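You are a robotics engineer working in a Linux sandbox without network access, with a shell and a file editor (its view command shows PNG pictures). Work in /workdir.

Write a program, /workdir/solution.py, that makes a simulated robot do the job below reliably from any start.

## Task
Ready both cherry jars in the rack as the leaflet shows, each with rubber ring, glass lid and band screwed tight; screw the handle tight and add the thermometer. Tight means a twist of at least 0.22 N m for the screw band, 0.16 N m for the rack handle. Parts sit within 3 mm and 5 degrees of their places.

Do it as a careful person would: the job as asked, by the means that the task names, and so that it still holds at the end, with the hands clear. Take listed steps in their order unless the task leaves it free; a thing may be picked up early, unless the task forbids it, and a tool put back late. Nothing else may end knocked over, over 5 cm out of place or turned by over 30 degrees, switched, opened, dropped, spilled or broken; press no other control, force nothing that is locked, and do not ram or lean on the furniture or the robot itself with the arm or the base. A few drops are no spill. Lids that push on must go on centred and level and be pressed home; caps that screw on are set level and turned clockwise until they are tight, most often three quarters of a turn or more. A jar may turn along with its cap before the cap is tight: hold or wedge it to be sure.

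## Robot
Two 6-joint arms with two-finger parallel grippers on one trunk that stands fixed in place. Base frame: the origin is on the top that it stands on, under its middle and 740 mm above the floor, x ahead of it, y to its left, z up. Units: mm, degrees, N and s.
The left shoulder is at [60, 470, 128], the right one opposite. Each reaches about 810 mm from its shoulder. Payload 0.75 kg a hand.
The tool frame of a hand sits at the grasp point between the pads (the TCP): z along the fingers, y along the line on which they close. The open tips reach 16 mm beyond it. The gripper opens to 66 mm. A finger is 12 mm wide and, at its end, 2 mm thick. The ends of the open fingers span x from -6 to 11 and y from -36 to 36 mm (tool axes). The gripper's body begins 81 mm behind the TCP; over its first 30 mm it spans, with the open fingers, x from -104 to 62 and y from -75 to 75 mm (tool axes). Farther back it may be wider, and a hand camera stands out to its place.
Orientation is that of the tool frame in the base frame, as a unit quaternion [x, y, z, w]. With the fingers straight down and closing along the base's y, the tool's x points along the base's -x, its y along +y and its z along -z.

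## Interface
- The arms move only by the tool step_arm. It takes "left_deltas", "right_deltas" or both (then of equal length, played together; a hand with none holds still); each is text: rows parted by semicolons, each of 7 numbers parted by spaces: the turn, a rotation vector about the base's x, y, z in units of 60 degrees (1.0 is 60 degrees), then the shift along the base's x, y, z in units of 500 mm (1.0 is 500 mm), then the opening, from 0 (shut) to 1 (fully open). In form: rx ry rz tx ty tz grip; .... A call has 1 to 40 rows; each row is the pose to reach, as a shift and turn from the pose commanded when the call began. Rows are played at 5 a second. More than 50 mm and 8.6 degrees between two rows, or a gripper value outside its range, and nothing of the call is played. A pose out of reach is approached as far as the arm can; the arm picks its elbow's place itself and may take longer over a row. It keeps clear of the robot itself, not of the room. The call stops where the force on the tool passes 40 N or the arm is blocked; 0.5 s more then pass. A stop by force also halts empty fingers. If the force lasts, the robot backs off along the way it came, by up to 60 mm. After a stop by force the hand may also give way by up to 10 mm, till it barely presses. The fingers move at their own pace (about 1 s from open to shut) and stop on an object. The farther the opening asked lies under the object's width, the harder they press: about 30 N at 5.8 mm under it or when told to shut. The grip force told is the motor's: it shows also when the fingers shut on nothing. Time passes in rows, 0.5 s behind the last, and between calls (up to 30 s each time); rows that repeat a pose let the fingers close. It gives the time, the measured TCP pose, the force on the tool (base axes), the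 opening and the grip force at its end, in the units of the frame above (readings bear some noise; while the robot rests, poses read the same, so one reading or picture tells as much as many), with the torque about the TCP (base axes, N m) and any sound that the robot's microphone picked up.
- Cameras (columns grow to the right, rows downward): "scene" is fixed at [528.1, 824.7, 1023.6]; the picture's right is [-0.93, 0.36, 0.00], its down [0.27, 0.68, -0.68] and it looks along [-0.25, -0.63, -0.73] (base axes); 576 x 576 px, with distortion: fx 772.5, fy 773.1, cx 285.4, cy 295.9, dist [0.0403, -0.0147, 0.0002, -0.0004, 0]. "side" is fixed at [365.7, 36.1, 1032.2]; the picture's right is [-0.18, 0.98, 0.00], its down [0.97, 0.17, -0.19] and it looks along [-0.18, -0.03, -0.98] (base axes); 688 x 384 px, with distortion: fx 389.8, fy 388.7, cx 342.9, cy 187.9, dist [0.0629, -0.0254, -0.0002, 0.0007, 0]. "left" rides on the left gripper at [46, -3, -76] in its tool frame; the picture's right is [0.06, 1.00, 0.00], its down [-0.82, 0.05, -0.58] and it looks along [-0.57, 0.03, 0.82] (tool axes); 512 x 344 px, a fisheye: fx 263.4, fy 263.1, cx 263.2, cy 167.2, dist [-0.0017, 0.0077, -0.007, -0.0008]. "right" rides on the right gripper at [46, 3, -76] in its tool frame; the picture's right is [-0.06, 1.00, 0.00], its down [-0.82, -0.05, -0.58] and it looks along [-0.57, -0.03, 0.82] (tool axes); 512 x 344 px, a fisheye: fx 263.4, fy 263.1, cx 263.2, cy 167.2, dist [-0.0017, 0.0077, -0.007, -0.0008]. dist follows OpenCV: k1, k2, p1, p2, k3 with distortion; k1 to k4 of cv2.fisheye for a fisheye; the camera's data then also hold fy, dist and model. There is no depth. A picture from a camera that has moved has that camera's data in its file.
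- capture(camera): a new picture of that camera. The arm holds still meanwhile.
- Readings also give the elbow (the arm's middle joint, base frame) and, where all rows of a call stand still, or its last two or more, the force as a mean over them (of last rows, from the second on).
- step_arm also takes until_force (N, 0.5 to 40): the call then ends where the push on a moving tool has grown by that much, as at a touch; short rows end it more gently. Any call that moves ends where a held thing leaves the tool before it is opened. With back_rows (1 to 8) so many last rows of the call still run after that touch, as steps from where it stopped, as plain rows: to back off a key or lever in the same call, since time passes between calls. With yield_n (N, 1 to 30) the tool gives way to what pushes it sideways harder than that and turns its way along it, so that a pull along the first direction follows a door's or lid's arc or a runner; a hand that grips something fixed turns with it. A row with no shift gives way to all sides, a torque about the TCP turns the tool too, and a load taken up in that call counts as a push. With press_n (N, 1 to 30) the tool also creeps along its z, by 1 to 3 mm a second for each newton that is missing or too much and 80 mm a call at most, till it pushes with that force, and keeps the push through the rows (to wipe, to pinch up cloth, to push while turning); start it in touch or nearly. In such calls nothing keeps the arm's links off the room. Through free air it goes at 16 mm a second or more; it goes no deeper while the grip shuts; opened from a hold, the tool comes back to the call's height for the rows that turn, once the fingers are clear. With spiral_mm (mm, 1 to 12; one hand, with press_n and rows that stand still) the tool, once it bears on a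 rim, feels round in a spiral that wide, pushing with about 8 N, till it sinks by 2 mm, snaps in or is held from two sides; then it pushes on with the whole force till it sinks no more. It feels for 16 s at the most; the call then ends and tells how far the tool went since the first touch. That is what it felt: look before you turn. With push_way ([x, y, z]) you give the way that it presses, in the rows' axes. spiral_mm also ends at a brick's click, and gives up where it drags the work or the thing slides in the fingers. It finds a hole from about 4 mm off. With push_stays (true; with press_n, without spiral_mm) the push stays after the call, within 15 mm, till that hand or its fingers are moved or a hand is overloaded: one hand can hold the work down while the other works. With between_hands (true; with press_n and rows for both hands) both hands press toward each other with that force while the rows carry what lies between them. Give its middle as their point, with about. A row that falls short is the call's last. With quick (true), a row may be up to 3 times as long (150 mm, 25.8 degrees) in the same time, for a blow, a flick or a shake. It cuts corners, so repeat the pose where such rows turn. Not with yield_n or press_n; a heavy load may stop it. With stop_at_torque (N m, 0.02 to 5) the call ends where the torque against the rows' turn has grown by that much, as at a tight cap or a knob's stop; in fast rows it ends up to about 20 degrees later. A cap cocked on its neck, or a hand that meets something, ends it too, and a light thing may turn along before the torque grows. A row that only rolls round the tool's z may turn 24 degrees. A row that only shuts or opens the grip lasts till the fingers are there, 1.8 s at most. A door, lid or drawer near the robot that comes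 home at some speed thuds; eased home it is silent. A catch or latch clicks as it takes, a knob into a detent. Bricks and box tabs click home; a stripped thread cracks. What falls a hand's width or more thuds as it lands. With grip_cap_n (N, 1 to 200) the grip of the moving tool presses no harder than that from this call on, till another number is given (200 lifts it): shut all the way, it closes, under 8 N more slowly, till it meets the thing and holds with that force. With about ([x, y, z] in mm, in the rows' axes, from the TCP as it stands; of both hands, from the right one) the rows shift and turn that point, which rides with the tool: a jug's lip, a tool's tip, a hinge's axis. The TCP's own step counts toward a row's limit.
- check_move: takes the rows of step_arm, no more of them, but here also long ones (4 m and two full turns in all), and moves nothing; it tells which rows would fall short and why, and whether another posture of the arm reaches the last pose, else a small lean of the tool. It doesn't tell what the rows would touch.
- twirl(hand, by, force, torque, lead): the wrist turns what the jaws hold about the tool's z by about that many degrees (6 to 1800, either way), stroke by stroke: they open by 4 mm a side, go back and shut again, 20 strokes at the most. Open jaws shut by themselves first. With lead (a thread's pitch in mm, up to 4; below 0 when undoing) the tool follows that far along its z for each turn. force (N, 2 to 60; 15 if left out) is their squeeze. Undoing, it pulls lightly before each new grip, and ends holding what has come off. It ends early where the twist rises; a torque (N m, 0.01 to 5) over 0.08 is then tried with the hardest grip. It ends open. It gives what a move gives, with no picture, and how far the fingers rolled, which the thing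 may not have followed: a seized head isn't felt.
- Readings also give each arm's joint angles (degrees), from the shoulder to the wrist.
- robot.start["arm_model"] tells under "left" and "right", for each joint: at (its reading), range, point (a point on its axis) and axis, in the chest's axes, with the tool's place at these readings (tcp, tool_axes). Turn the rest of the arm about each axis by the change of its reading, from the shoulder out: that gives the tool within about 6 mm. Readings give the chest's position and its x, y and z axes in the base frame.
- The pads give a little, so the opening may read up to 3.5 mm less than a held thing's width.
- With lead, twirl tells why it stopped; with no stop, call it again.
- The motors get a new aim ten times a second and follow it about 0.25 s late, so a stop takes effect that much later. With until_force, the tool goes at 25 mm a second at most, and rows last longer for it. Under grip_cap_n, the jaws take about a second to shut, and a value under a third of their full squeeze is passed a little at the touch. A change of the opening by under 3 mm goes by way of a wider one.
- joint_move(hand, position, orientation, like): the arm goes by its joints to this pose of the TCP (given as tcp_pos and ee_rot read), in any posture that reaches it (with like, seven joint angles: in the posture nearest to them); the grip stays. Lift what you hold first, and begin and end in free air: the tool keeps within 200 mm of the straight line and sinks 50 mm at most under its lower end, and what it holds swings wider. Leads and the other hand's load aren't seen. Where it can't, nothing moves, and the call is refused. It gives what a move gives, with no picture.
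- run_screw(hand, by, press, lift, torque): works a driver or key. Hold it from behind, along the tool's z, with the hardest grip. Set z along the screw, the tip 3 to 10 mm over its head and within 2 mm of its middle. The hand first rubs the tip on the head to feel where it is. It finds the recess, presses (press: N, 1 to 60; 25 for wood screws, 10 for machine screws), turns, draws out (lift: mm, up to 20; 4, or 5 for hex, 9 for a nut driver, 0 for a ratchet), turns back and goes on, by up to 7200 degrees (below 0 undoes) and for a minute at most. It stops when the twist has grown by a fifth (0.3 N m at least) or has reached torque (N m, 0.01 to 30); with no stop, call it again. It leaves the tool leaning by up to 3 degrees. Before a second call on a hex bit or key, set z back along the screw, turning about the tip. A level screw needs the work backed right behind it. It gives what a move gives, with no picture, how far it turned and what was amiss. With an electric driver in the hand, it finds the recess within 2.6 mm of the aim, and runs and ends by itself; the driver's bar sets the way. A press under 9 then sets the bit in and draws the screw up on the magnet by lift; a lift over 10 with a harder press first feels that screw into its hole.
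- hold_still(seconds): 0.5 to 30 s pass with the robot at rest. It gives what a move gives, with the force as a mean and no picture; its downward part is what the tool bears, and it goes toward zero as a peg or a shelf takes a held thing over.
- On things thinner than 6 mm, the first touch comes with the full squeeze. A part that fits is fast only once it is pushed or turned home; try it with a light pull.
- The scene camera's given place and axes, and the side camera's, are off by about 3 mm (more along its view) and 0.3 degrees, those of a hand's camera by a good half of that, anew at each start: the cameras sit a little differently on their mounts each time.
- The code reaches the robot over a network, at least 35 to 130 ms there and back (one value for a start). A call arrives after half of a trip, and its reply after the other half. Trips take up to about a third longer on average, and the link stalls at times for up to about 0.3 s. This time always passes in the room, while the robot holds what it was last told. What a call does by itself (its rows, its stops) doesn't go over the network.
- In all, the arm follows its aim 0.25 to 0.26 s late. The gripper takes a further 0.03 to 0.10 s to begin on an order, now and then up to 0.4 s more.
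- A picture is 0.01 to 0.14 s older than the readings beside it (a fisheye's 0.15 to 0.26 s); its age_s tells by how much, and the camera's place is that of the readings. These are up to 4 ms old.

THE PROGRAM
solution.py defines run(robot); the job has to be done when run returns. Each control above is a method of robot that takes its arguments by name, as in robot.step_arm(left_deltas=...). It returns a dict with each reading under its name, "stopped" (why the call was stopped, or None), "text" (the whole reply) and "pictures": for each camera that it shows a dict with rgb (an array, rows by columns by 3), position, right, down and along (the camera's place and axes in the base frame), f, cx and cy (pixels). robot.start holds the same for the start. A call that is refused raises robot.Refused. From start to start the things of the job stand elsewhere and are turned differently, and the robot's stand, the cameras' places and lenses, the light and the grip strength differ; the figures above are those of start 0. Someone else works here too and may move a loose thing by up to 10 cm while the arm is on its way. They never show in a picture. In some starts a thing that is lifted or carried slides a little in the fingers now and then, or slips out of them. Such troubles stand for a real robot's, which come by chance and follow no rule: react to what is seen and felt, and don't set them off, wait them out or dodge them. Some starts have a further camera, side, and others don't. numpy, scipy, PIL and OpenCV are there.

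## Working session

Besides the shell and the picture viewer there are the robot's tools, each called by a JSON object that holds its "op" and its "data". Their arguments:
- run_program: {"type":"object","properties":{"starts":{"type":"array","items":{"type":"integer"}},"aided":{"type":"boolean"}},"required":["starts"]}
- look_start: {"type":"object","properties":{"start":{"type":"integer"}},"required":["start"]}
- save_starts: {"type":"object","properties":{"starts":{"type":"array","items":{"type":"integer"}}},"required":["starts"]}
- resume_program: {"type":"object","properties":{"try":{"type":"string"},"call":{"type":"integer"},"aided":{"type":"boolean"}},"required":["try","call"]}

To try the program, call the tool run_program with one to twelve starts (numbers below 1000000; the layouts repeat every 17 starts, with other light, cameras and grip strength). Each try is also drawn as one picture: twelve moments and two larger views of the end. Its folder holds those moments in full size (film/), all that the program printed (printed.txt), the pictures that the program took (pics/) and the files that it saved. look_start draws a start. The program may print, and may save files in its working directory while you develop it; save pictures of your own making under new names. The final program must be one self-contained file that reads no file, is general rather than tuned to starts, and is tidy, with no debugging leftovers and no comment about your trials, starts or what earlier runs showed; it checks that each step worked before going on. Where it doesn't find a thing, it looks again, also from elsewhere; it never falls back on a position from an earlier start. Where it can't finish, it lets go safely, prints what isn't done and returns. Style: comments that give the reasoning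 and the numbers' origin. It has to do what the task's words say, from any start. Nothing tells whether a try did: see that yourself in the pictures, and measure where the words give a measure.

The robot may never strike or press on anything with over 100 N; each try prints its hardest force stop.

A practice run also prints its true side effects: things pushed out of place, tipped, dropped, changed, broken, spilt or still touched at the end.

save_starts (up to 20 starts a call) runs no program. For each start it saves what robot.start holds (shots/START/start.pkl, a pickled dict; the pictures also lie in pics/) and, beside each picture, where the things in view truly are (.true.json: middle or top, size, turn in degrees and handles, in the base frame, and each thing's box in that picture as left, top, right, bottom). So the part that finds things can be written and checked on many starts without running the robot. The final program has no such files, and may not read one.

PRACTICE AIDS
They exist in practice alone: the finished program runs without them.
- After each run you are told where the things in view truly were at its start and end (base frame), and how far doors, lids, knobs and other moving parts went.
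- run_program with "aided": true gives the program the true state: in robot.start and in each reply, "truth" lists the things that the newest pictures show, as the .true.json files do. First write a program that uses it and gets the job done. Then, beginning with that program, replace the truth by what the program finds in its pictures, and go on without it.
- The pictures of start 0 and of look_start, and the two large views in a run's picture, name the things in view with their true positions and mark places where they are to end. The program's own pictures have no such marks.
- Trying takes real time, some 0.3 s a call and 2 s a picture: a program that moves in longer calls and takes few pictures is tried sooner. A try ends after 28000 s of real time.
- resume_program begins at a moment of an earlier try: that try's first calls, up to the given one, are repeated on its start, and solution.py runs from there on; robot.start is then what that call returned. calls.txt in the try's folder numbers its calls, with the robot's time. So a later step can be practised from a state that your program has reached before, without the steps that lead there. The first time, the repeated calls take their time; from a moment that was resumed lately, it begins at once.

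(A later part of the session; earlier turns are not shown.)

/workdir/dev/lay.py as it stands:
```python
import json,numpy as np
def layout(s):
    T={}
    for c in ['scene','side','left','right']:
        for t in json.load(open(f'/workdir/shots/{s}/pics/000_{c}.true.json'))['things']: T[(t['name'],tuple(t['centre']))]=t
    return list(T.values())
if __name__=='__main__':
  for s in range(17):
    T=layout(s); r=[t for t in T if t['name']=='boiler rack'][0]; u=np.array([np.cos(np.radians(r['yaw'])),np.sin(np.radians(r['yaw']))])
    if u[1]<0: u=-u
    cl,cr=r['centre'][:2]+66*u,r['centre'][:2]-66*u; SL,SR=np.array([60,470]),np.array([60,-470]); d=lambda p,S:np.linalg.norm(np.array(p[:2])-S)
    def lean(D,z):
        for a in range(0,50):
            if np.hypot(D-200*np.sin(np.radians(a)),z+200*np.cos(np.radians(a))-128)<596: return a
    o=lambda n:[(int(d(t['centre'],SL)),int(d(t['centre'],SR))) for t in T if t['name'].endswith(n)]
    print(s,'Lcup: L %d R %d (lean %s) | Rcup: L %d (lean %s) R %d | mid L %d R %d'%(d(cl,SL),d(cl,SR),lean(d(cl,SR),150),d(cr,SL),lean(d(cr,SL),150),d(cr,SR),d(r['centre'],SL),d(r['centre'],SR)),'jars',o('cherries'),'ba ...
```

View /workdir/v/a.png

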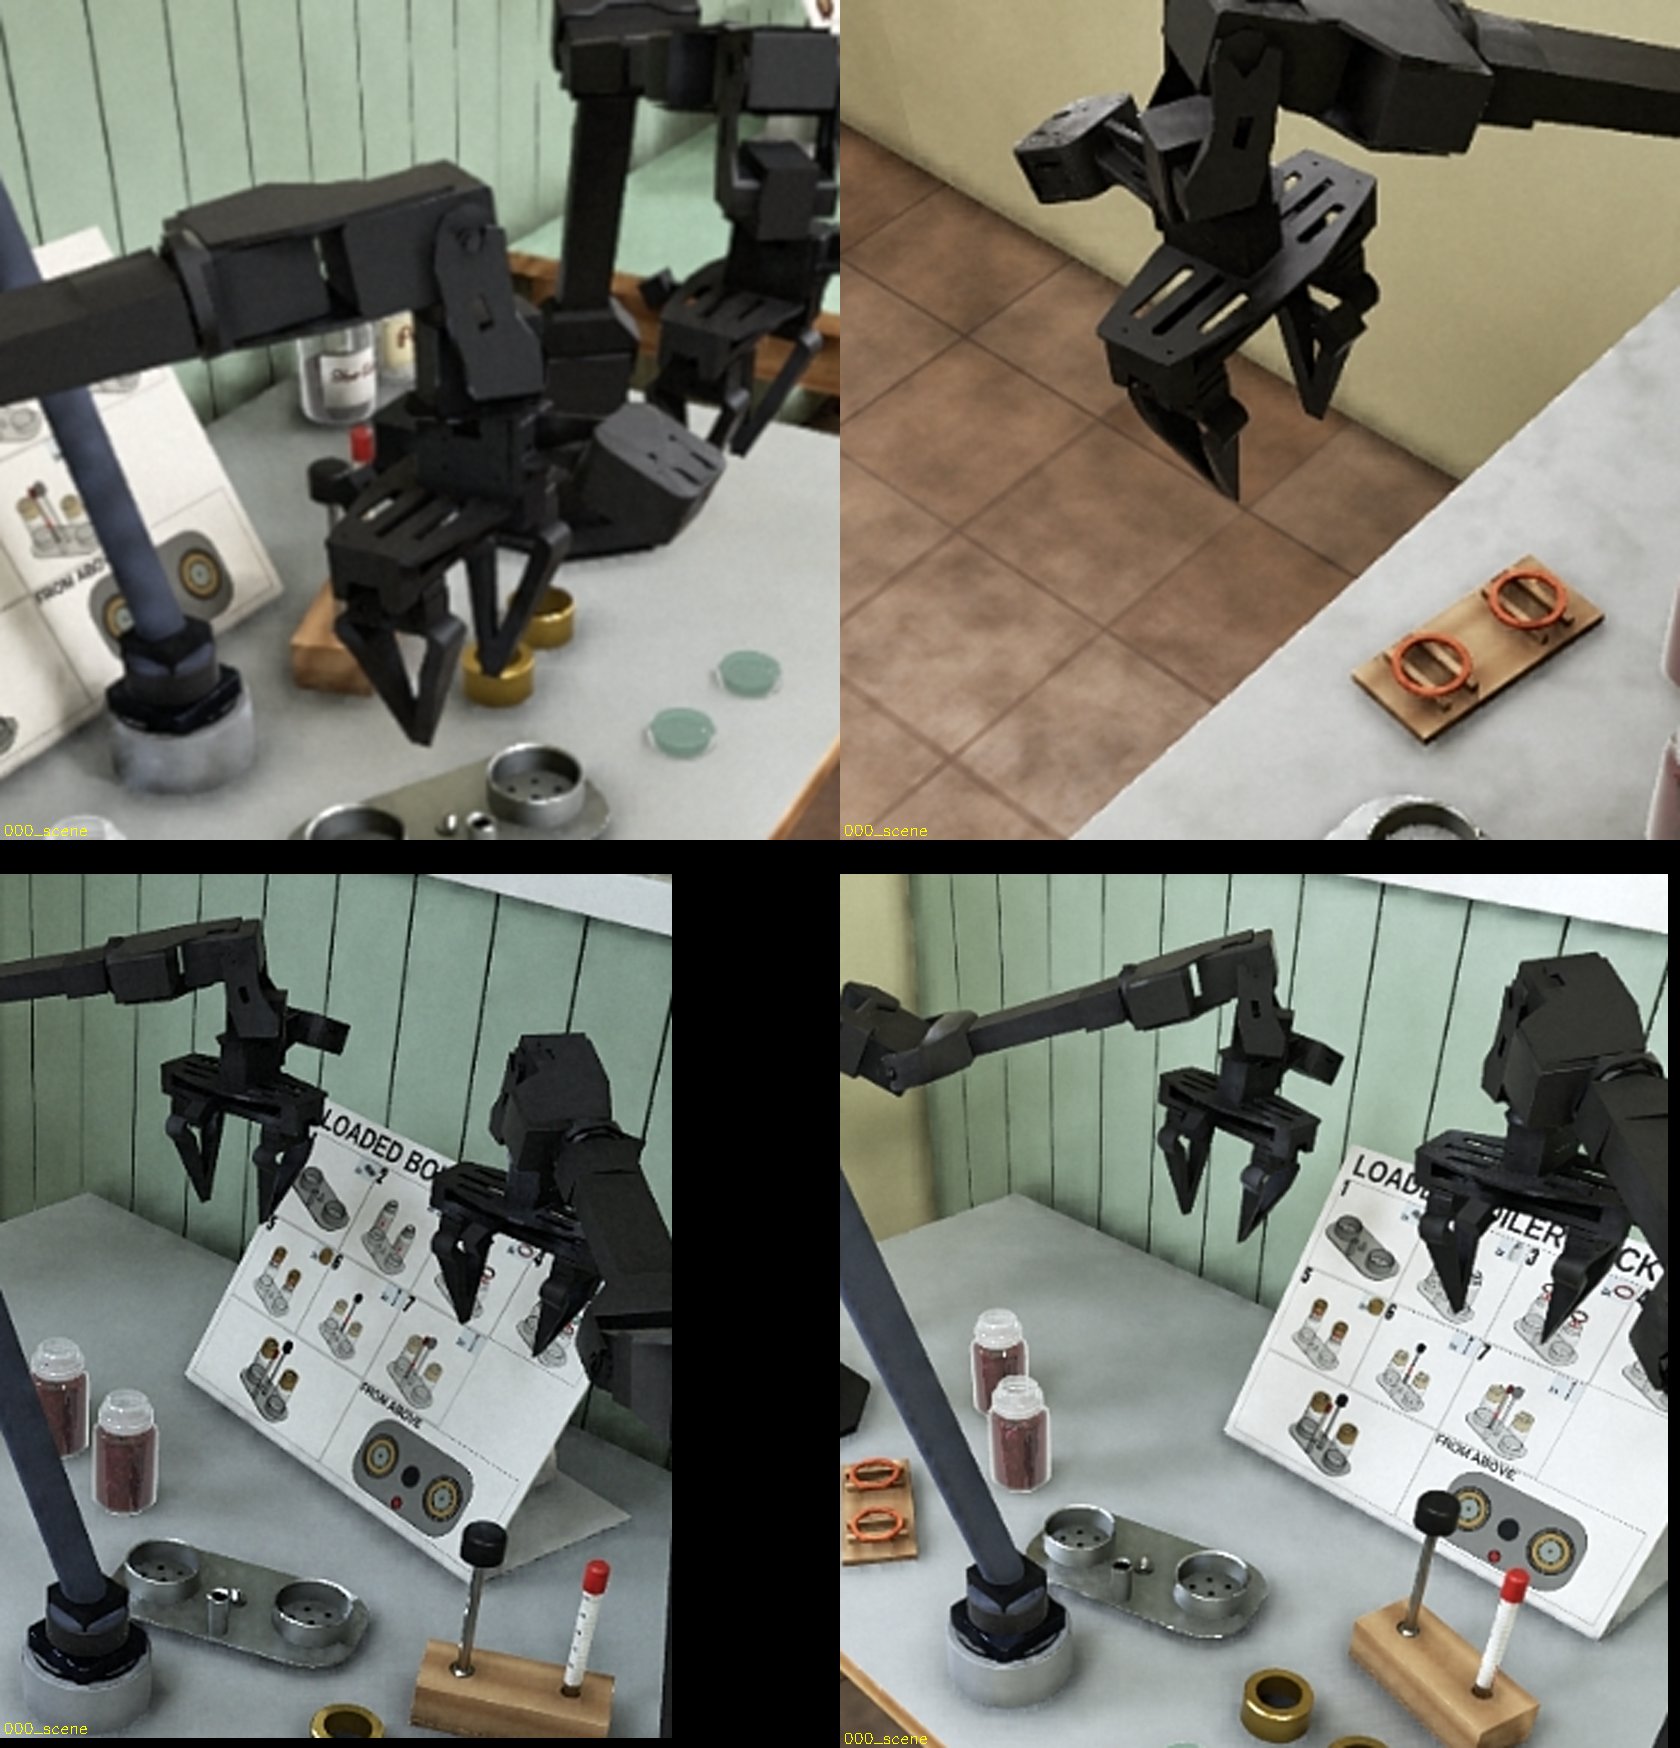

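```bash
mkdir -p /workdir/src && cd /workdir && cat > src/a_head.py <<'EOF'
"""Load the boiler rack as its leaflet shows.

Leaflet order: both jars into the cups, a rubber ring on each, a glass lid on each, a band
screwed onto each, the handle screwed onto the stud, the thermometer into its tube.

The parts fit with about 1 mm of play while the arms' readings are several degrees off. So
each arm first calibrates itself on the drain holes of the empty rack. After that, every part
and its place are measured in the picture of the hand that joins them, where the remaining
errors of the arm cancel.

Units: mm, radians, N and s; base frame unless a comment says otherwise. Sizes of parts and
fingers were measured in hand camera pictures.
"""
from collections import namedtuple

import cv2
import numpy as np
from scipy.ndimage import map_coordinates
from scipy.spatial.transform import Rotation

DEG = np.pi / 180
UP = np.array([0.0, 0.0, 1.0])


class Trouble(Exception):
    """A step did not work out."""


class Slipped(Trouble):
    """The part has left the fingers."""


# ---------------------------------------------------------------- geometry

def spin(vector):
    """Rotation matrix of a rotation vector."""
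    return cv2.Rodrigues(np.asarray(vector, float))[0]


def turn_of(matrix):
    """Rotation vector of a rotation matrix."""
    return Rotation.from_matrix(matrix).as_rotvec()


def nearest_rotation(matrix):
    u, _, vt = np.linalg.svd(matrix)
    return u @ vt


def unit(v):
    return v / np.linalg.norm(v, axis=-1, keepdims=True)


def wrap(angle):
    return (angle + np.pi) % (2 * np.pi) - np.pi


def bearing(v):
    return np.arctan2(v[1], v[0])


def flat(angle):
    """Level unit vector with this bearing."""
    return np.array([np.cos(angle), np.sin(angle), 0.0])


def at_height(p, z):
    return np.array([p[0], p[1], z], float)


def apart(a, b):
    """Distance in plan."""
    return float(np.hypot(a[0] - b[0], a[1] - b[1]))


def angle_between(a, b):
    return float(np.arctan2(np.linalg.norm(np.cross(a, b)), np.dot(a, b)))


def swing(a, b):
    """Smallest rotation that takes the unit vector a to b."""
    normal = np.cross(a, b)
    return spin(normal / max(np.linalg.norm(normal), 1e-9) * angle_between(a, b))


def pointing(heading, lean=0.0):
    """Tool axes with the fingers down, the camera looking toward `heading` and the
    fingertips tipped that way by `lean`."""
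    c, s = np.cos(lean), np.sin(lean)
    return spin(UP * heading) @ np.array([[-c, 0, s], [0, 1, 0], [-s, 0, -c]])


def heading_of(axes):
    return bearing(axes[:, 1]) - np.pi / 2

EOF
cat > src/b_arm.py <<'EOF'

# ---------------------------------------------------------------- arms

JOINTS = [0, 1, 3, 4, 5, 6]   # of the seven readings, the third is no joint
FULL_OPEN = 66.0
TIP = 16.0                    # the fingertips reach this far beyond the TCP
REACH = 588.0                 # shoulder to wrist: 606 when stretched, and unruly near that
ROLL_LIMIT = 160 * DEG        # the wrist rolls 175 degrees; keep some for corrections
# Friction: a joint starts to move only once its command leads it by this much.
PLAY = np.array([0.2, 1.0, 0.5, 0.2, 0.22, 0.2]) * DEG
# Joint errors that are not worth a move: each is about 0.3 mm at the fingertips.
NEGLIGIBLE = np.array([0.03, 0.05, 0.04, 0.08, 0.07, 0.3]) * DEG
# Spread of an arm's 15 unknown errors: the zeros of six joints, the sag of shoulder, elbow
# and wrist per N m, the shift (mm) and turn of the camera on its mount.
ERROR_SPREAD = np.r_[np.array([2, 2, 2, 5, 3, 3, 0.1, 0.15, 0.4]) * DEG, [2.5] * 3, [0.2 * DEG] * 3]


class Arm:
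    """One arm: where it truly is, and how to get it to a pose in spite of friction."""

    def __init__(self, robot, side):
        self.robot, self.side = robot, side
        start = robot.start
        model = start["arm_model"][side]
        chest = np.array(start["chest position"])
        self.zero = np.array(model["at"])[JOINTS] * DEG
        self.axes0 = unit(np.array(model["axis"], float)[JOINTS])
        self.points0 = np.array(model["point"])[JOINTS] + chest
        self.tcp0 = np.array(model["tcp"]) + chest
        self.tool0 = nearest_rotation(np.array(model["tool_axes"]).T)
        self.shoulder = self.points0[1]
        self.hand_length = np.linalg.norm(self.tcp0 - self.points0[4])
        self.sign = 1 if self.shoulder[1] > 0 else -1
        # The camera's mount as the task gives it; calibration finds how it sits today.
        picture = start["pictures"][side]
        given = np.array([picture["right"], picture["down"], picture["along"]]).T
        self.mount = np.array([46.5, -2.8 * self.sign, -76.2])
        self.mount_axes = nearest_rotation(self.tool0.T @ given)
        self.errors = np.zeros(15)
        self.lead = np.zeros(6)     # how far the command stands from the middle of the play
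        self.asked_opening = FULL_OPEN
        self.read(start)

    def chain(self, q):
        """TCP, tool axes, joint axes and points on them, at these joint angles."""
        turn, shift, axes, points = np.eye(3), np.zeros(3), [], []
        for axis, point, angle in zip(self.axes0, self.points0, q - self.zero):
            axes.append(turn @ axis)
            points.append(turn @ point + shift)
            step = spin(axis * angle)
            shift = shift + turn @ (point - step @ point)
            turn = turn @ step
        return turn @ self.tcp0 + shift, turn @ self.tool0, np.array(axes), np.array(points)

    def miss(self, q, p, axes):
        """How far the pose (p, axes) lies from the one at q, and the Jacobian there."""
        p0, axes0, joint_axes, points = self.chain(q)
        jacobian = np.vstack([np.cross(joint_axes, p0 - points).T, joint_axes.T])
        return np.r_[p - p0, turn_of(axes @ axes0.T)], jacobian

    def read(self, reply):
        """Take over a reply. Joint angles and TCP pose are both rounded, so merge them."""
        side = self.side
        q = np.array(reply[side + "_joint angles"])[JOINTS] * DEG
        error, jacobian = self.miss(q, np.array(reply[side + "_tcp_pos"]),
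                                    Rotation.from_quat(reply[side + "_ee_rot"]).as_matrix())
        weight = 1 / np.array([0.1] * 3 + [0.06 * DEG] * 3)
        self.q = q + np.linalg.lstsq(np.vstack([jacobian * weight[:, None], np.eye(6) / (0.04 * DEG)]),
                                     np.r_[error * weight, np.zeros(6)], rcond=None)[0]
        self.opening = reply[side + "_opening"]
        self.force = np.array(reply[side + "_contact_force"])
        self.torque = np.array(reply[side + "_wrist_torque"])

    def bend(self, q, errors):
        """True joint angles less the read ones: wrong zeros, and sag under the arm's weight."""
        _, _, axes, points = self.chain(q)
        # Rough masses (kg) at elbow, wrist and hand; the calibration scales their effect.
        places, masses = points[[2, 4, 5]], np.array([0.7, 0.5, 0.65])
        result = errors[:6].copy()
        for k, joint in enumerate((1, 2, 4)):
            moment = np.cross(masses[k:] @ (places[k:] - points[joint]), -0.00981 * UP)
            result[joint] += errors[6 + k] * (axes[joint] @ moment)
        return result

    def pose(self, q=None, errors=None):
        """True TCP and tool axes."""
        q = self.q if q is None else q
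        return self.chain(q + self.bend(q, self.errors if errors is None else errors))[:2]

    def camera(self, q=None, errors=None):
        """True place and axes of the hand camera."""
        errors = self.errors if errors is None else errors
        p, axes = self.pose(q, errors)
        return p + axes @ (self.mount + errors[9:12]), axes @ self.mount_axes @ spin(errors[12:])

    def roll_for(self, p, axes):
        """Wrist roll that this pose needs; none when the camera looks away from the shoulder."""
        return wrap(heading_of(axes) - bearing(p - self.shoulder))

    def reaches(self, p, axes):
        wrist = p - self.hand_length * axes[:, 2]
        # Nearer than 135 mm, the hand would stand on the arm's own foot.
        return (np.linalg.norm(wrist - self.shoulder) <= REACH and apart(wrist, self.shoulder) > 135
                and abs(self.roll_for(p, axes)) <= ROLL_LIMIT)

    def joints_for(self, p, axes, near=None):
        """Joint readings at which the tool truly has this pose (elbow up)."""
        if near is None:
            sense = self.axes0[0, 2]
            waist = self.zero[0] + sense * wrap(bearing(p - self.shoulder) - bearing(self.points0[4] - self.shoulder))
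            near = np.array([waist, 10 * DEG, 75 * DEG, 0, 95 * DEG, -sense * self.roll_for(p, axes)])
        q = near.copy()
        for _ in range(40):
            error, jacobian = self.miss(q + self.bend(q, self.errors), p, axes)
            step = np.linalg.solve(jacobian, error)
            q += step * min(1, 0.4 / max(abs(step).max(), 1e-9))
            if abs(step).max() < 1e-4:
                return q
        raise Trouble("a pose is out of the %s arm's reach" % self.side)

    def call(self, rows, **options):
        """One step_arm call; rows are (rotation vector, shift) from the commanded pose."""
        grip = self.asked_opening / FULL_OPEN
        text = ";".join(" ".join("%.6f" % v for v in (*(turn / (60 * DEG)), *(shift / 500), grip))
                        for turn, shift in rows)
        reply = self.robot.step_arm(**{self.side + "_deltas": text}, **options)
        self.read(reply)
        return reply

    def play(self, path, **options):
        """Run through these joint readings, one a row. Where a joint turns round, its
        command first jumps across the play, so that the tool keeps to the path."""
        begin, lead, expected = self.q, self.lead.copy(), self.q.copy()
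        commands, way = [begin + lead], np.zeros(6)
        for q in path:
            moves = abs(q - expected) > NEGLIGIBLE
            way = np.where(moves, np.sign(q - expected), way)
            lead = np.where(moves, way * np.maximum(PLAY, way * lead), lead)
            expected = np.where(moves, q, expected)
            commands.append(expected + lead)
        poses = [self.chain(commands[0])[:2]]
        for a, b in zip(commands, commands[1:]):
            p, axes = self.chain(b)[:2]
            # A row may be 50 mm and 8.6 degrees long.
            size = max(np.linalg.norm(p - poses[-1][0]) / 46, np.linalg.norm(turn_of(axes @ poses[-1][1].T)) / (8 * DEG))
            poses += [self.chain(q)[:2] for q in np.linspace(a, b, int(size) + 2)[1:]]
        # Short calls keep each one's turn under half a circle, where it is unambiguous.
        for k in range(0, len(poses) - 1, 21):
            p0, axes0 = poses[k]
            reply = self.call([(turn_of(axes @ axes0.T), p - p0) for p, axes in poses[k + 1:k + 22]], **options)
            if reply["stopped"]:
                self.lead = np.zeros(6)
                return reply
        # A joint that has moved stands at the edge of its play; one that stuck needs more lead.
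        moved = (way != 0) & (abs(self.q - begin) > 1.5 * NEGLIGIBLE)
        self.lead = np.where(moved, way * PLAY, np.clip(commands[-1] - self.q, -2.5 * PLAY, 2.5 * PLAY))
        return reply

    def line(self, p, axes, pace=30.0):
        """Joint path along a straight line, about `pace` mm a row, eased at both ends."""
        p0, axes0 = self.pose()
        turn = turn_of(axes @ axes0.T)
        count = int(1.3 * max(np.linalg.norm(p - p0) / pace, np.linalg.norm(turn) / (6 * DEG))) + 1
        path = [self.q]
        for t in np.arange(1, count + 1) / count:
            t -= 0.3 * np.sin(2 * np.pi * t) / (2 * np.pi)
            path.append(self.joints_for(p0 + t * (p - p0), spin(t * turn) @ axes0, path[-1]))
        return path[1:]

    def run(self, path):
        stopped = self.play(path)["stopped"]
        if stopped:
            raise Trouble("the %s arm was stopped: %s" % (self.side, stopped))

    def go(self, p, axes, pace=30.0):
        self.run(self.line(p, axes, pace))

    def settle(self, p, axes, within=0.5, point=np.zeros(3), tries=8):
        """Correct until `point` (tool frame) lies within so many mm of where the pose puts it."""
        for _ in range(tries):
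            now, now_axes = self.pose()
            error = now + now_axes @ point - p - axes @ point
            if np.linalg.norm(error * [1, 1, 0.6]) < within and angle_between(now_axes[:, 2], axes[:, 2]) < 0.6 * DEG:
                return True
            self.go(p, axes, 10.0)
        return False

    def grip(self, opening, **options):
        self.asked_opening = float(np.clip(opening, 0, FULL_OPEN))
        return self.call([(np.zeros(3), np.zeros(3))] * 2, **options)

    def look(self):
        return View(self.robot.capture(camera=self.side)["pictures"][self.side], self)

EOF
cat > src/c_view.py <<'EOF'

# ---------------------------------------------------------------- pictures

# Colour mixes (R, G, B) in which a part stands out from the grey table and the wood.
CHANNELS = {"green": (-1, 1, 0), "orange": (1, -1.3, 0), "yellow": (0.5, 0.5, -1),
            "red": (1, -0.6, -0.4), "bright": (0.33, 0.34, 0.33)}


class View:
    """A picture of a hand camera, with the arm's state when it was taken."""

    def __init__(self, picture, arm):
        self.arm, self.q = arm, arm.q.copy()
        self.opening = arm.opening
        self.focal = np.array([picture["f"], picture["fy"]])
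        self.centre = np.array([picture["cx"], picture["cy"]])
        self.dist = np.array(picture["dist"])[:4]
        self.shape = picture["rgb"].shape[:2]
        self.channels = {}
        self.place()
        # The table is grey: scaling by it takes out the light's colour and strength.
        rgb = picture["rgb"].astype(np.float32)
        top = rgb.max(2)
        grey = self.clear & (top > 60) & (top - rgb.min(2) < 0.2 * top)
        self.rgb = rgb * (150 / np.median(rgb[grey], axis=0) if grey.sum() > 500 else 1)

    def place(self):
        """Set the camera's pose from the arm's calibration, and mask the fingers."""
        self.p, self.axes = self.arm.camera(self.q)
        self.tcp, self.tool = self.arm.pose(self.q)
        hidden = np.zeros(self.shape, np.uint8)
        # A finger's outline (tool frame; y from its pad outward), back to the picture's edge.
        outline = np.array([[19, 90, -24], [18, 20, -24], [9, 2, 15], [9, 0, 15], [-1, 0, 15],
                            [-14, 0, -60], [-14, 0, -110], [-14, 90, -110]], float)
        outline = np.vstack([np.linspace(a, b, 6) for a, b in zip(outline, outline[1:])])
        for side in (-1, 1):
            points = (outline + [0, self.opening / 2, 0]) * [1, side, 1]
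            cv2.fillPoly(hidden, [np.int32(np.round(self.project(self.tcp + points @ self.tool.T)))], 1)
        self.clear = cv2.dilate(hidden, np.ones((7, 7), np.uint8)) == 0

    def stretch(self, angle):
        """The fisheye's image radius per unit of angle from its axis."""
        k, square = self.dist, angle * angle
        return 1 + square * (k[0] + square * (k[1] + square * (k[2] + square * k[3])))

    def project(self, points, pose=None):
        p, axes = pose or (self.p, self.axes)
        v = (points - p) @ axes
        radius = np.hypot(v[..., 0], v[..., 1]) + 1e-9
        angle = np.minimum(np.arctan2(radius, v[..., 2]), 1.5)
        return v[..., :2] * (angle * self.stretch(angle) / radius)[..., None] * self.focal + self.centre

    def on_plane(self, pixels, z):
        """Where the rays of these pixels meet the level plane at height z."""
        xy = (pixels - self.centre) / self.focal
        radius = np.linalg.norm(xy, axis=-1) + 1e-9
        angle = radius
        for _ in range(5):
            angle = radius / self.stretch(angle)
        rays = np.concatenate([xy * (np.sin(angle) / radius)[..., None], np.cos(angle)[..., None]], -1) @ self.axes.T
        return self.p + rays * ((z - self.p[2]) / np.minimum(rays[..., 2], -1e-3))[..., None]

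    def channel(self, name):
        if name not in self.channels:
            self.channels[name] = cv2.GaussianBlur(np.float32(self.rgb @ CHANNELS[name]), (0, 0), 0.8)
        return self.channels[name]

    def sample(self, name, pixels):
        return map_coordinates(self.channel(name), [pixels[..., 1], pixels[..., 0]], order=1, mode="nearest")

    def shows(self, pixels, fingers=False):
        """Which of these pixels lie in the picture, and beside the fingers unless those are meant."""
        height, width = self.shape
        u, v = np.round(pixels[..., 0]).astype(int), np.round(pixels[..., 1]).astype(int)
        inside = (u > 2) & (u < width - 3) & (v > 2) & (v < height - 3)
        return inside if fingers else inside & self.clear[np.clip(v, 0, height - 1), np.clip(u, 0, width - 1)]

    def edges(self, name, pixels, normals, window, sign):
        """Steepest fall (sign 1), rise (-1) or either (0) of a channel within `window` pixels
        along each normal: its offset, and its slope per pixel (0 where there is none)."""
        steps = np.arange(-window - 0.5, window + 0.75, 0.5)
        profile = self.sample(name, pixels[:, None] + steps[:, None] * normals[:, None])
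        slope = profile[:, :-2] - profile[:, 2:]
        slope = slope * sign if sign else abs(slope)
        k = np.clip(slope.argmax(1), 1, slope.shape[1] - 2)
        before, peak, after = (slope[np.arange(len(k)), k + i] for i in (-1, 0, 1))
        offset = steps[k + 1] + 0.25 * (before - after) / np.minimum(before - 2 * peak + after, -1e-6)
        real = (peak >= before) & (peak >= after)
        return np.where(real, offset, 0), np.where(real, peak, 0)

    def across(self, points, tangents):
        """Pixels of points on a line, and the line's normals in the picture."""
        pixels = self.project(points)
        along = unit(self.project(points + 0.1 * tangents) - pixels)
        return pixels, np.stack([along[:, 1], -along[:, 0]], 1)

    def dark_spots(self):
        """Middles of the small, round, dark spots."""
        grey = self.channel("bright")
        around = cv2.morphologyEx(grey, cv2.MORPH_CLOSE, cv2.getStructuringElement(cv2.MORPH_ELLIPSE, (19, 19)))
        darkness = 1 - (grey + 4) / (around + 4)
        _, labels, stats, middles = cv2.connectedComponentsWithStats(np.uint8(darkness > 0.33))
        spots = []
        for label, (x, y, w, h, area) in enumerate(stats):
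            corners = np.array([[x, y], [x + w, y + h], [x + w, y], [x, y + h]])
            if 4 <= area <= 260 and area > 0.58 * w * h and max(w, h) <= 2.3 * min(w, h) and self.shows(corners).all():
                box = np.s_[y - 2:y + h + 2, x - 2:x + w + 2]
                weight = np.clip(darkness[box] - 0.15, 0, None) * cv2.dilate(np.uint8(labels[box] == label), None)
                weight = np.minimum(weight, 0.8 * weight.max())
                spots.append([(weight * grid).sum() / weight.sum() for grid in np.mgrid[box][::-1]])
        return np.array(spots).reshape(-1, 2)


def solve_robustly(residuals, x, prior, spread, rounds=3):
    """Gauss-Newton with a Gaussian prior. Residuals come in standard deviations; large ones
    count little (Cauchy weights). Gives the solution and its covariance."""
    for _ in range(rounds):
        r = residuals(x)
        jacobian = np.stack([(residuals(x + step) - r) / 1e-4 for step in np.diag(spread * 1e-4)], 1)
        weight = 1 / (1 + (r / 2) ** 2)
        normal = jacobian.T @ (jacobian * weight[:, None]) + np.eye(len(x))
        x = x - spread * np.linalg.solve(normal, jacobian.T @ (weight * r) + (x - prior) / spread)
    return x, np.linalg.inv(normal) * np.outer(spread, spread)

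EOF
cat > src/d_calib.py <<'EOF'

# ---------------------------------------------------------------- rack and calibration

# The rack's own frame: x along it, the origin under the stud.
RACK_FLOOR = 8.0
CUP_SPACING = 66.0
# Seven drain holes in each cup: one in the middle and six on a circle.
HOLES = np.array([[side * CUP_SPACING, 0, RACK_FLOOR] + radius * flat(k * 60 * DEG)
                  for side in (1, -1) for k, radius in enumerate([0] + [18.15] * 6)])


def on_rack(rack, points):
    """Points of the rack's frame in the base frame; rack is (x, y, bearing)."""
    return np.asarray(points, float) @ spin(UP * rack[2]).T + at_height(rack, 0)


def match_holes(view):
    """Find the rack by its holes, wherever it stands: (rack, holes' numbers, their pixels).
    Which end is which is left open."""
    pixels = view.dark_spots()
    spots = view.on_plane(pixels, RACK_FLOOR)[:, :2] @ [1, 1j]
    model = HOLES[:, :2] @ [1, 1j]
    best, found = 6.5, None   # more than one cup's worth of holes
    # Try each pair of spots as the cups' middles; an uncalibrated camera misjudges size by 15 %.
    for i, j in zip(*np.nonzero(np.triu(abs(abs(spots[:, None] - spots) / (2 * CUP_SPACING) - 1) < 0.15))):
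        scale = (spots[i] - spots[j]) / (2 * CUP_SPACING)
        middle = (spots[i] + spots[j]) / 2
        gaps = abs((middle + scale * model)[:, None] - spots)
        score = np.exp(-(gaps.min(1) / 3.5) ** 2).sum()
        if score > best:
            numbers = np.nonzero(gaps.min(1) < 4)[0]
            best = score
            found = np.array([middle.real, middle.imag, np.angle(scale)]), numbers, pixels[gaps.argmin(1)[numbers]]
    return found


def finger_lines():
    """Points and tangents (tool frame) on three edges of each fully open finger."""
    half = FULL_OPEN / 2
    lines = [((-2, half, 10), (-8.6, half, -28), 16), ((6.5, half, 15), (1.5, half, 15), 5),
             ((9.7, half + 3.8, 11), (15.4, half + 16.7, -17.8), 16)]
    points = [np.linspace(a, b, n) * [1, side, 1] for a, b, n in lines for side in (1, -1)]
    return np.vstack(points), np.vstack([np.tile(unit(p[-1] - p[0]), (len(p), 1)) for p in points])


def fit_mount(arm, views):
    """How the camera is shifted on its mount, from the outline of the open fingers."""
    points, tangents = finger_lines()
    for window in (12, 6, 3, 2):
        seen = []
        for view in views:
            view.place()
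            world = view.tcp + points @ view.tool.T
            pixels, normals = view.across(world, tangents @ view.tool.T)
            offset, slope = view.edges("bright", pixels, normals, window, 0)
            keep = slope > 12
            seen.append((view, world[keep], (pixels + offset[:, None] * normals)[keep], normals[keep]))
        now = arm.errors[9:12].copy()

        def residuals(shift):
            return np.hstack([((view.project(world - view.tool @ (shift - now)) - pixels) * normals).sum(1)
                              for view, world, pixels, normals in seen]) / (0.2 * window)

        arm.errors[9:12] = solve_robustly(residuals, now, np.zeros(3), ERROR_SPREAD[9:12])[0]
    return arm.errors[9:12].copy()


def calibrate(arms, mounts, sightings, rack):
    """Fit the arms' errors and the rack's place to all sightings of its holes.
    Gives the rack and the mean pixel error of each sighting."""
    prior = np.r_[np.hstack([np.r_[np.zeros(9), mounts.get(arm, np.zeros(3)), np.zeros(3)] for arm in arms]), rack]
    spread = np.r_[np.tile(np.r_[ERROR_SPREAD[:9], [0.4] * 3, ERROR_SPREAD[12:]], len(arms)), 50, 50, 0.3]
    known = {}

    def misses(x):
        holes = on_rack(x[-3:], HOLES)
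        result = []
        for view, numbers, pixels in sightings:
            errors = x[15 * arms.index(view.arm):][:15]
            key = (id(view), errors.tobytes())
            if key not in known:
                known[key] = view.arm.camera(view.q, errors)
            result.append(view.project(holes[numbers], known[key]) - pixels)
        return result

    x = np.r_[np.hstack([arm.errors for arm in arms]), rack]
    for noise in (10, 2, 0.4):
        x = solve_robustly(lambda y: np.vstack(misses(y)).ravel() / noise, x, prior, spread, 2)[0]
    for k, arm in enumerate(arms):
        arm.errors = x[15 * k:15 * k + 15]
    return x[-3:], [np.linalg.norm(m, axis=1).mean() for m in misses(x)]

EOF
cat > src/dev_log.py <<'EOF'

# ---------------------------------------------------------------- DEV ONLY
import pickle, sys, os, time, traceback
np.set_printoptions(precision=2, suppress=True, linewidth=200)
LOG = []
_F = open('dev.txt', 'w') if os.path.basename(os.getcwd()) != 'workdir' else sys.stdout
def dbg(*a):
    print(len(LOG) - 1, *a, file=_F, flush=True)
class Logged:
    def __init__(s, r):
        s.r = r; s.start = r.start; s.Refused = r.Refused; LOG.append(('start', {}, r.start)); s.truth = r.start.get('truth')
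    def __getattr__(s, n):
        def f(**k):
            o = getattr(s.r, n)(**k); LOG.append((n, k, o))
            if o.get('truth'): s.truth = o['truth']
            if 'text' in o and 'chest axes' in o['text']:
                extra = [l for l in o['text'].split('\n') if not l.startswith(('t:', 'left_', 'right_', 'chest ', 'left joints', 'right joints'))]
                if extra or o['stopped']: dbg('TEXT', o['stopped'], extra)
            return o
        return f
STATE = {}
def dump():
    pickle.dump(LOG, open('log.pkl', 'wb')); pickle.dump(STATE, open('state.pkl', 'wb'))
EOF
cat > src/x1.py <<'EOF'

def travel(arm, p, axes, top):
    p0, a0 = arm.pose()
    if p0[2] < top - 5: arm.go(at_height(p0, top), a0)
    q0, q1 = arm.q, arm.joints_for(at_height(p, max(top, p[2])), axes)
    n = int(max(abs(q1 - q0) / (np.array([4, 4, 5, 7, 7, 7]) * DEG))) + 1
    arm.run(np.linspace(q0, q1, n + 1)[1:])
    if p[2] < top: arm.go(p, axes)

def aim(arm, target, heading, lean, height, tilt=17*DEG):
    axes = pointing(heading, lean)
    cam = target + height * (UP - np.tan(tilt + lean) * flat(heading))
    return cam - axes @ arm.mount, axes

def run(robot):
    robot = Logged(robot)
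    try:
        arms = [Arm(robot, 'left'), Arm(robot, 'right')]
        T = robot.truth
        for arm in arms: travel(arm, np.array([270, 380 * arm.sign, 260.]), pointing(-arm.sign * 30 * DEG), 250)
        sightings, mounts, rack = [], {}, None
        for arm in arms:
            views = []
            plan = [(0, 5, 320, 25), (-50, 0, 250, 17), (-75, 10, 215, 12), (-25, 15, 200, 17), (0, -5, 240, 20), (25, 15, 200, 17), (75, 10, 215, 12), (50, 0, 250, 17), (15, 5, 300, 38), (-10, 0, 300, 45)]
            for turn, lean, height, tilt in plan:
                target = np.array([170, 0, 0.]) if rack is None else at_height(rack, 0)
                p, axes = aim(arm, target, bearing(target - arm.shoulder) + turn * DEG, lean * DEG, height, tilt * DEG)
                if not arm.reaches(p, axes) or p[0] < 110: dbg('skip', turn, p); continue
                travel(arm, p, axes, 130 if abs(p[1] - target[1]) < 90 and abs(arm.pose()[0][1] - target[1]) < 90 else 215)
                view = arm.look(); views.append(view)
                if arm not in mounts: mounts[arm] = fit_mount(arm, views)
                m = match_holes(view)
                dbg(arm.side, p, m and (m[0], len(m[1])))
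                if m:
                    r, numbers, pixels = m
                    if rack is None: rack = r
                    if abs(wrap(r[2] - rack[2])) > np.pi / 2: numbers = np.array([7, 11, 12, 13, 8, 9, 10, 0, 4, 5, 6, 1, 2, 3])[numbers]
                    sightings.append((view, numbers, pixels))
            mounts[arm] = fit_mount(arm, views)
            rack, res = calibrate(arms, mounts, sightings, rack)
            dbg('mount', mounts[arm], 'rack', rack[:2], rack[2] / DEG, np.array(res))
            travel(arm, np.array([270, 380 * arm.sign, 260.]), pointing(-arm.sign * 30 * DEG), 250)
        for arm in arms:
            dbg(arm.errors[:9] / DEG, arm.errors[9:12], arm.errors[12:] / DEG); STATE[arm.side] = arm.errors
        STATE['rack'] = rack
        for arm in arms:
            for x, y in [(170, 310), (170, 210), (170, 110), (60, 250), (280, 250)]:
                travel(arm, np.array([x, y * arm.sign, 245.]), pointing(-arm.sign * 90 * DEG, -15 * DEG), 245); arm.look()
            for t in T:
                c = np.array(t['centre']); top = t['foot_top_z'][1]
                if t['name'] in ('boiler rack', 'ring board', 'handle holder', 'leaflet') or c[1] * arm.sign < 0: continue
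                h = bearing(c - arm.shoulder)
                if t['name'] == 'screw band': continue
                for dz, dh, lean, fwd in [(85, 0, 0, 0), (40, 0, 0, 0), (26, 0, 0, 0)] + ([(40, 40, 20, 0), (50, 0, 0, -40)] if top > 100 else []):
                    if apart(c, [0, 0]) < 150 and dh: continue
                    axes = pointing(h + dh * DEG, lean * DEG); p = at_height(c, top + dz) + flat(h) * fwd
                    if top < 100 and min([apart(c, u['centre']) for u in T if u['foot_top_z'][1] > 100] + [apart(c, [0, 0])]) < 150 and dz < 80: continue
                    if dz == 85: travel(arm, p, axes, 230)
                    else: arm.go(p, axes)
                    errs = []
                    for _ in range(8):
                        now, a = arm.pose(); errs.append(np.round(now - p, 1).tolist())
                        if arm.settle(p, axes, tries=1): break
                    dbg(t['name'], dz, errs); arm.look()
            travel(arm, np.array([270, 380 * arm.sign, 260.]), pointing(-arm.sign * 30 * DEG), 250)
    except Exception:
        traceback.print_exc()
    finally:
        dump()
EOF
cat src/{a_head,b_arm,c_view,d_calib,dev_log,x1}.py > solution.py
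cat > dev/fake.py <<'EOF'
# dry run: ideal arm, start pictures only; catches coding errors and row limits
import sys,pickle,json,numpy as np
sys.path.insert(0,'/workdir'); sys.path.insert(0,'/workdir/dev')
import solution as S
from lay import layout
from scipy.spatial.transform import Rotation as Rot
class Fake:
    class Refused(Exception): pass
    def __init__(s,n):
        s.start=pickle.load(open(f'shots/{n}/start.pkl','rb')); s.start['truth']=layout(n); s.st={k:v for k,v in s.start.items() if k not in('pictures','text')}; s.arm={h:S.Arm(s,h) for h in('left','right')}; s.n=0; s.rows=0
    def step_arm(s,**k):
        s.n+=1
        for h,a in s.arm.items():
            if h+'_deltas' not in k: continue
            p0,R0=a.pose(); pp,RR=p0,R0; rows=k[h+'_deltas'].split(';'); assert len(rows)<=40; s.rows+=len(rows)
            for r in rows:
                v=np.array(r.split(),float); p=p0+v[3:6]*500; R=S.spin(v[:3]*60*S.DEG)@R0
                assert np.linalg.norm(p-pp)<50 and np.linalg.norm(S.turn_of(R@RR.T))<8.6*S.DEG; pp,RR=p,R
                qc=a.joints_for(p,R,a.q); a.q=qc; a.qr=np.clip(getattr(a,'qr',qc),qc-S.PLAY,qc+S.PLAY)
            pr,Rr=a.pose(a.qr); q=np.insert(a.qr,2,0)/S.DEG
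            s.st.update({h+'_tcp_pos':pr,h+'_ee_rot':Rot.from_matrix(Rr).as_quat(),h+'_joint angles':q,h+'_opening':v[6]*66})
        return dict(s.st)
    def capture(s,camera): return dict(pictures=s.start['pictures'],stopped=None)
if __name__=='__main__':
    S.dump=lambda:None
    f=Fake(int(sys.argv[1])); S.run(f); print(f.n,f.rows)
EOF
python3 - <<'EOF'
import sys; sys.path.insert(0,'/workdir'); sys.path.insert(0,'/workdir/dev')
import solution as S, fake, numpy as np
S.match_holes=lambda v:(np.array([186,-18,1.6]),np.arange(14),v.project(S.on_rack([186,-18,1.6],S.HOLES)))
S.dump=lambda:None
import time; t=time.time(); f=fake.Fake(2); S.run(f); print(f.n,f.rows,time.time()-t)
EOF
```

```text
4 left [142.67 128.95 248.14] (array([186. , -18. ,   1.6]), 14)
7 left [205.67   4.74 173.8 ] (array([186. , -18. ,   1.6]), 14)
9 left [211.61  -6.73 148.03] (array([186. , -18. ,   1.6]), 14)
11 left [199.76  40.81 138.43] (array([186. , -18. ,   1.6]), 14)
13 left [182.55   6.54 160.04] (array([186. , -18. ,   1.6]), 14)
15 left [149.79  30.35 138.43] (array([186. , -18. ,   1.6]), 14)
17 left [158.19 -14.95 148.03] (array([186. , -18. ,   1.6]), 14)
19 left [160.19  -2.58 173.8 ] (array([186. , -18. ,   1.6]), 14)
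19 skip 15 [ 76.8  180.79 228.14]
22 left [168.95 234.94 223.8 ] (array([186. , -18. ,   1.6]), 14)
22 mount [ 2.26 -0.44 -1.5 ] rack [186.   -17.99] 91.67374574080988 [0. 0. 0. 0. 0. 0. 0. 0. 0.]
26 right [ 153.28 -145.68  248.14] (array([186. , -18. ,   1.6]), 14)
29 right [159.9  -32.91 173.8 ] (array([186. , -18. ,   1.6]), 14)
31 right [158.13 -20.5  148.03] (array([186. , -18. ,   1.6]), 14)
33 right [148.87 -65.63 138.43] (array([186. , -18. ,   1.6]), 14)
35 right [182.08 -42.46 160.04] (array([186. , -18. ,   1.6]), 14)
37 right [198.63 -77.05 138.43] (array([186. , -18. ,   1.6]), 14)
39 right [211.39 -29.74 148.03] (array([186. , -18. ,   1.6]), 14)
41 right [205.22 -41.1  173.8 ] (array([186. , -18. ,   1.6]), 14)
44 right [ 186.47 -244.8   228.14] (array([186. , -18. ,   1.6]), 14)
44 skip -10 [  79.04 -247.84  223.8 ]
44 mount [ 0.14 -1.18 -0.95] rack [186.   -17.99] 91.67373460207462 [0. 0. 0. 0. 0. 0. 0. 0. 0. 0. 0. 0. 0. 0. 0. 0. 0. 0.]
46 [-0.  0. -0. -0.  0.  0.  0.  0. -0.] [ 2.26 -0.45 -1.5 ] [-0.  0.  0.]
46 [ 0.  0.  0. -0.  0. -0. -0. -0.  0.] [ 0.14 -1.18 -0.95] [-0.  0.  0.]
58 glass lid 85 [[0.0, 0.0, -0.0]]
60 glass lid 40 [[0.0, 0.0, 0.0]]
62 glass lid 26 [[0.0, 0.0, -0.0]]
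66 glass lid 85 [[0.0, 0.0, -0.0]]
68 glass lid 40 [[0.0, 0.0, 0.0]]
70 glass lid 26 [[0.0, 0.0, 0.0]]
73 bottling thermometer 85 [[0.0, 0.0, -0.0]]
75 bottling thermometer 40 [[0.0, 0.0, -0.0]]
77 bottling thermometer 26 [[0.0, 0.0, 0.0]]
79 bottling thermometer 40 [[0.0, -0.0, -0.0]]
81 bottling thermometer 50 [[-0.0, -0.0, 0.0]]
84 rack handle 85 [[-0.0, -0.0, 0.0]]
86 rack handle 40 [[0.0, 0.0, 0.0]]
88 rack handle 26 [[0.0, -0.0, 0.0]]
90 rack handle 40 [[0.1, 0.1, -0.0]]
92 rack handle 50 [[0.0, -0.0, 0.0]]
107 open jar of cherries 85 [[0.0, -0.0, -0.0]]
109 open jar of cherries 40 [[0.0, -0.0, -0.0]]
111 open jar of cherries 26 [[0.0, 0.0, -0.0]]
113 open jar of cherries 40 [[-0.1, -0.1, -0.0]]
115 open jar of cherries 50 [[-0.0, -0.0, -0.0]]
119 rubber ring 85 [[0.0, -0.0, -0.0]]
123 open jar of cherries 85 [[-0.0, -0.0, -0.0]]
125 open jar of cherries 40 [[0.0, -0.0, 0.0]]
127 open jar of cherries 26 [[0.0, -0.0, -0.0]]
129 open jar of cherries 40 [[-0.0, 0.0, 0.0]]
131 open jar of cherries 50 [[-0.0, 0.0, 0.0]]
135 rubber ring 85 [[0.0, -0.0, -0.0]]
137 rubber ring 40 [[0.0, -0.0, 0.0]]
139 rubber ring 26 [[0.0, -0.0, 0.0]]
84 533 4.863243818283081
```

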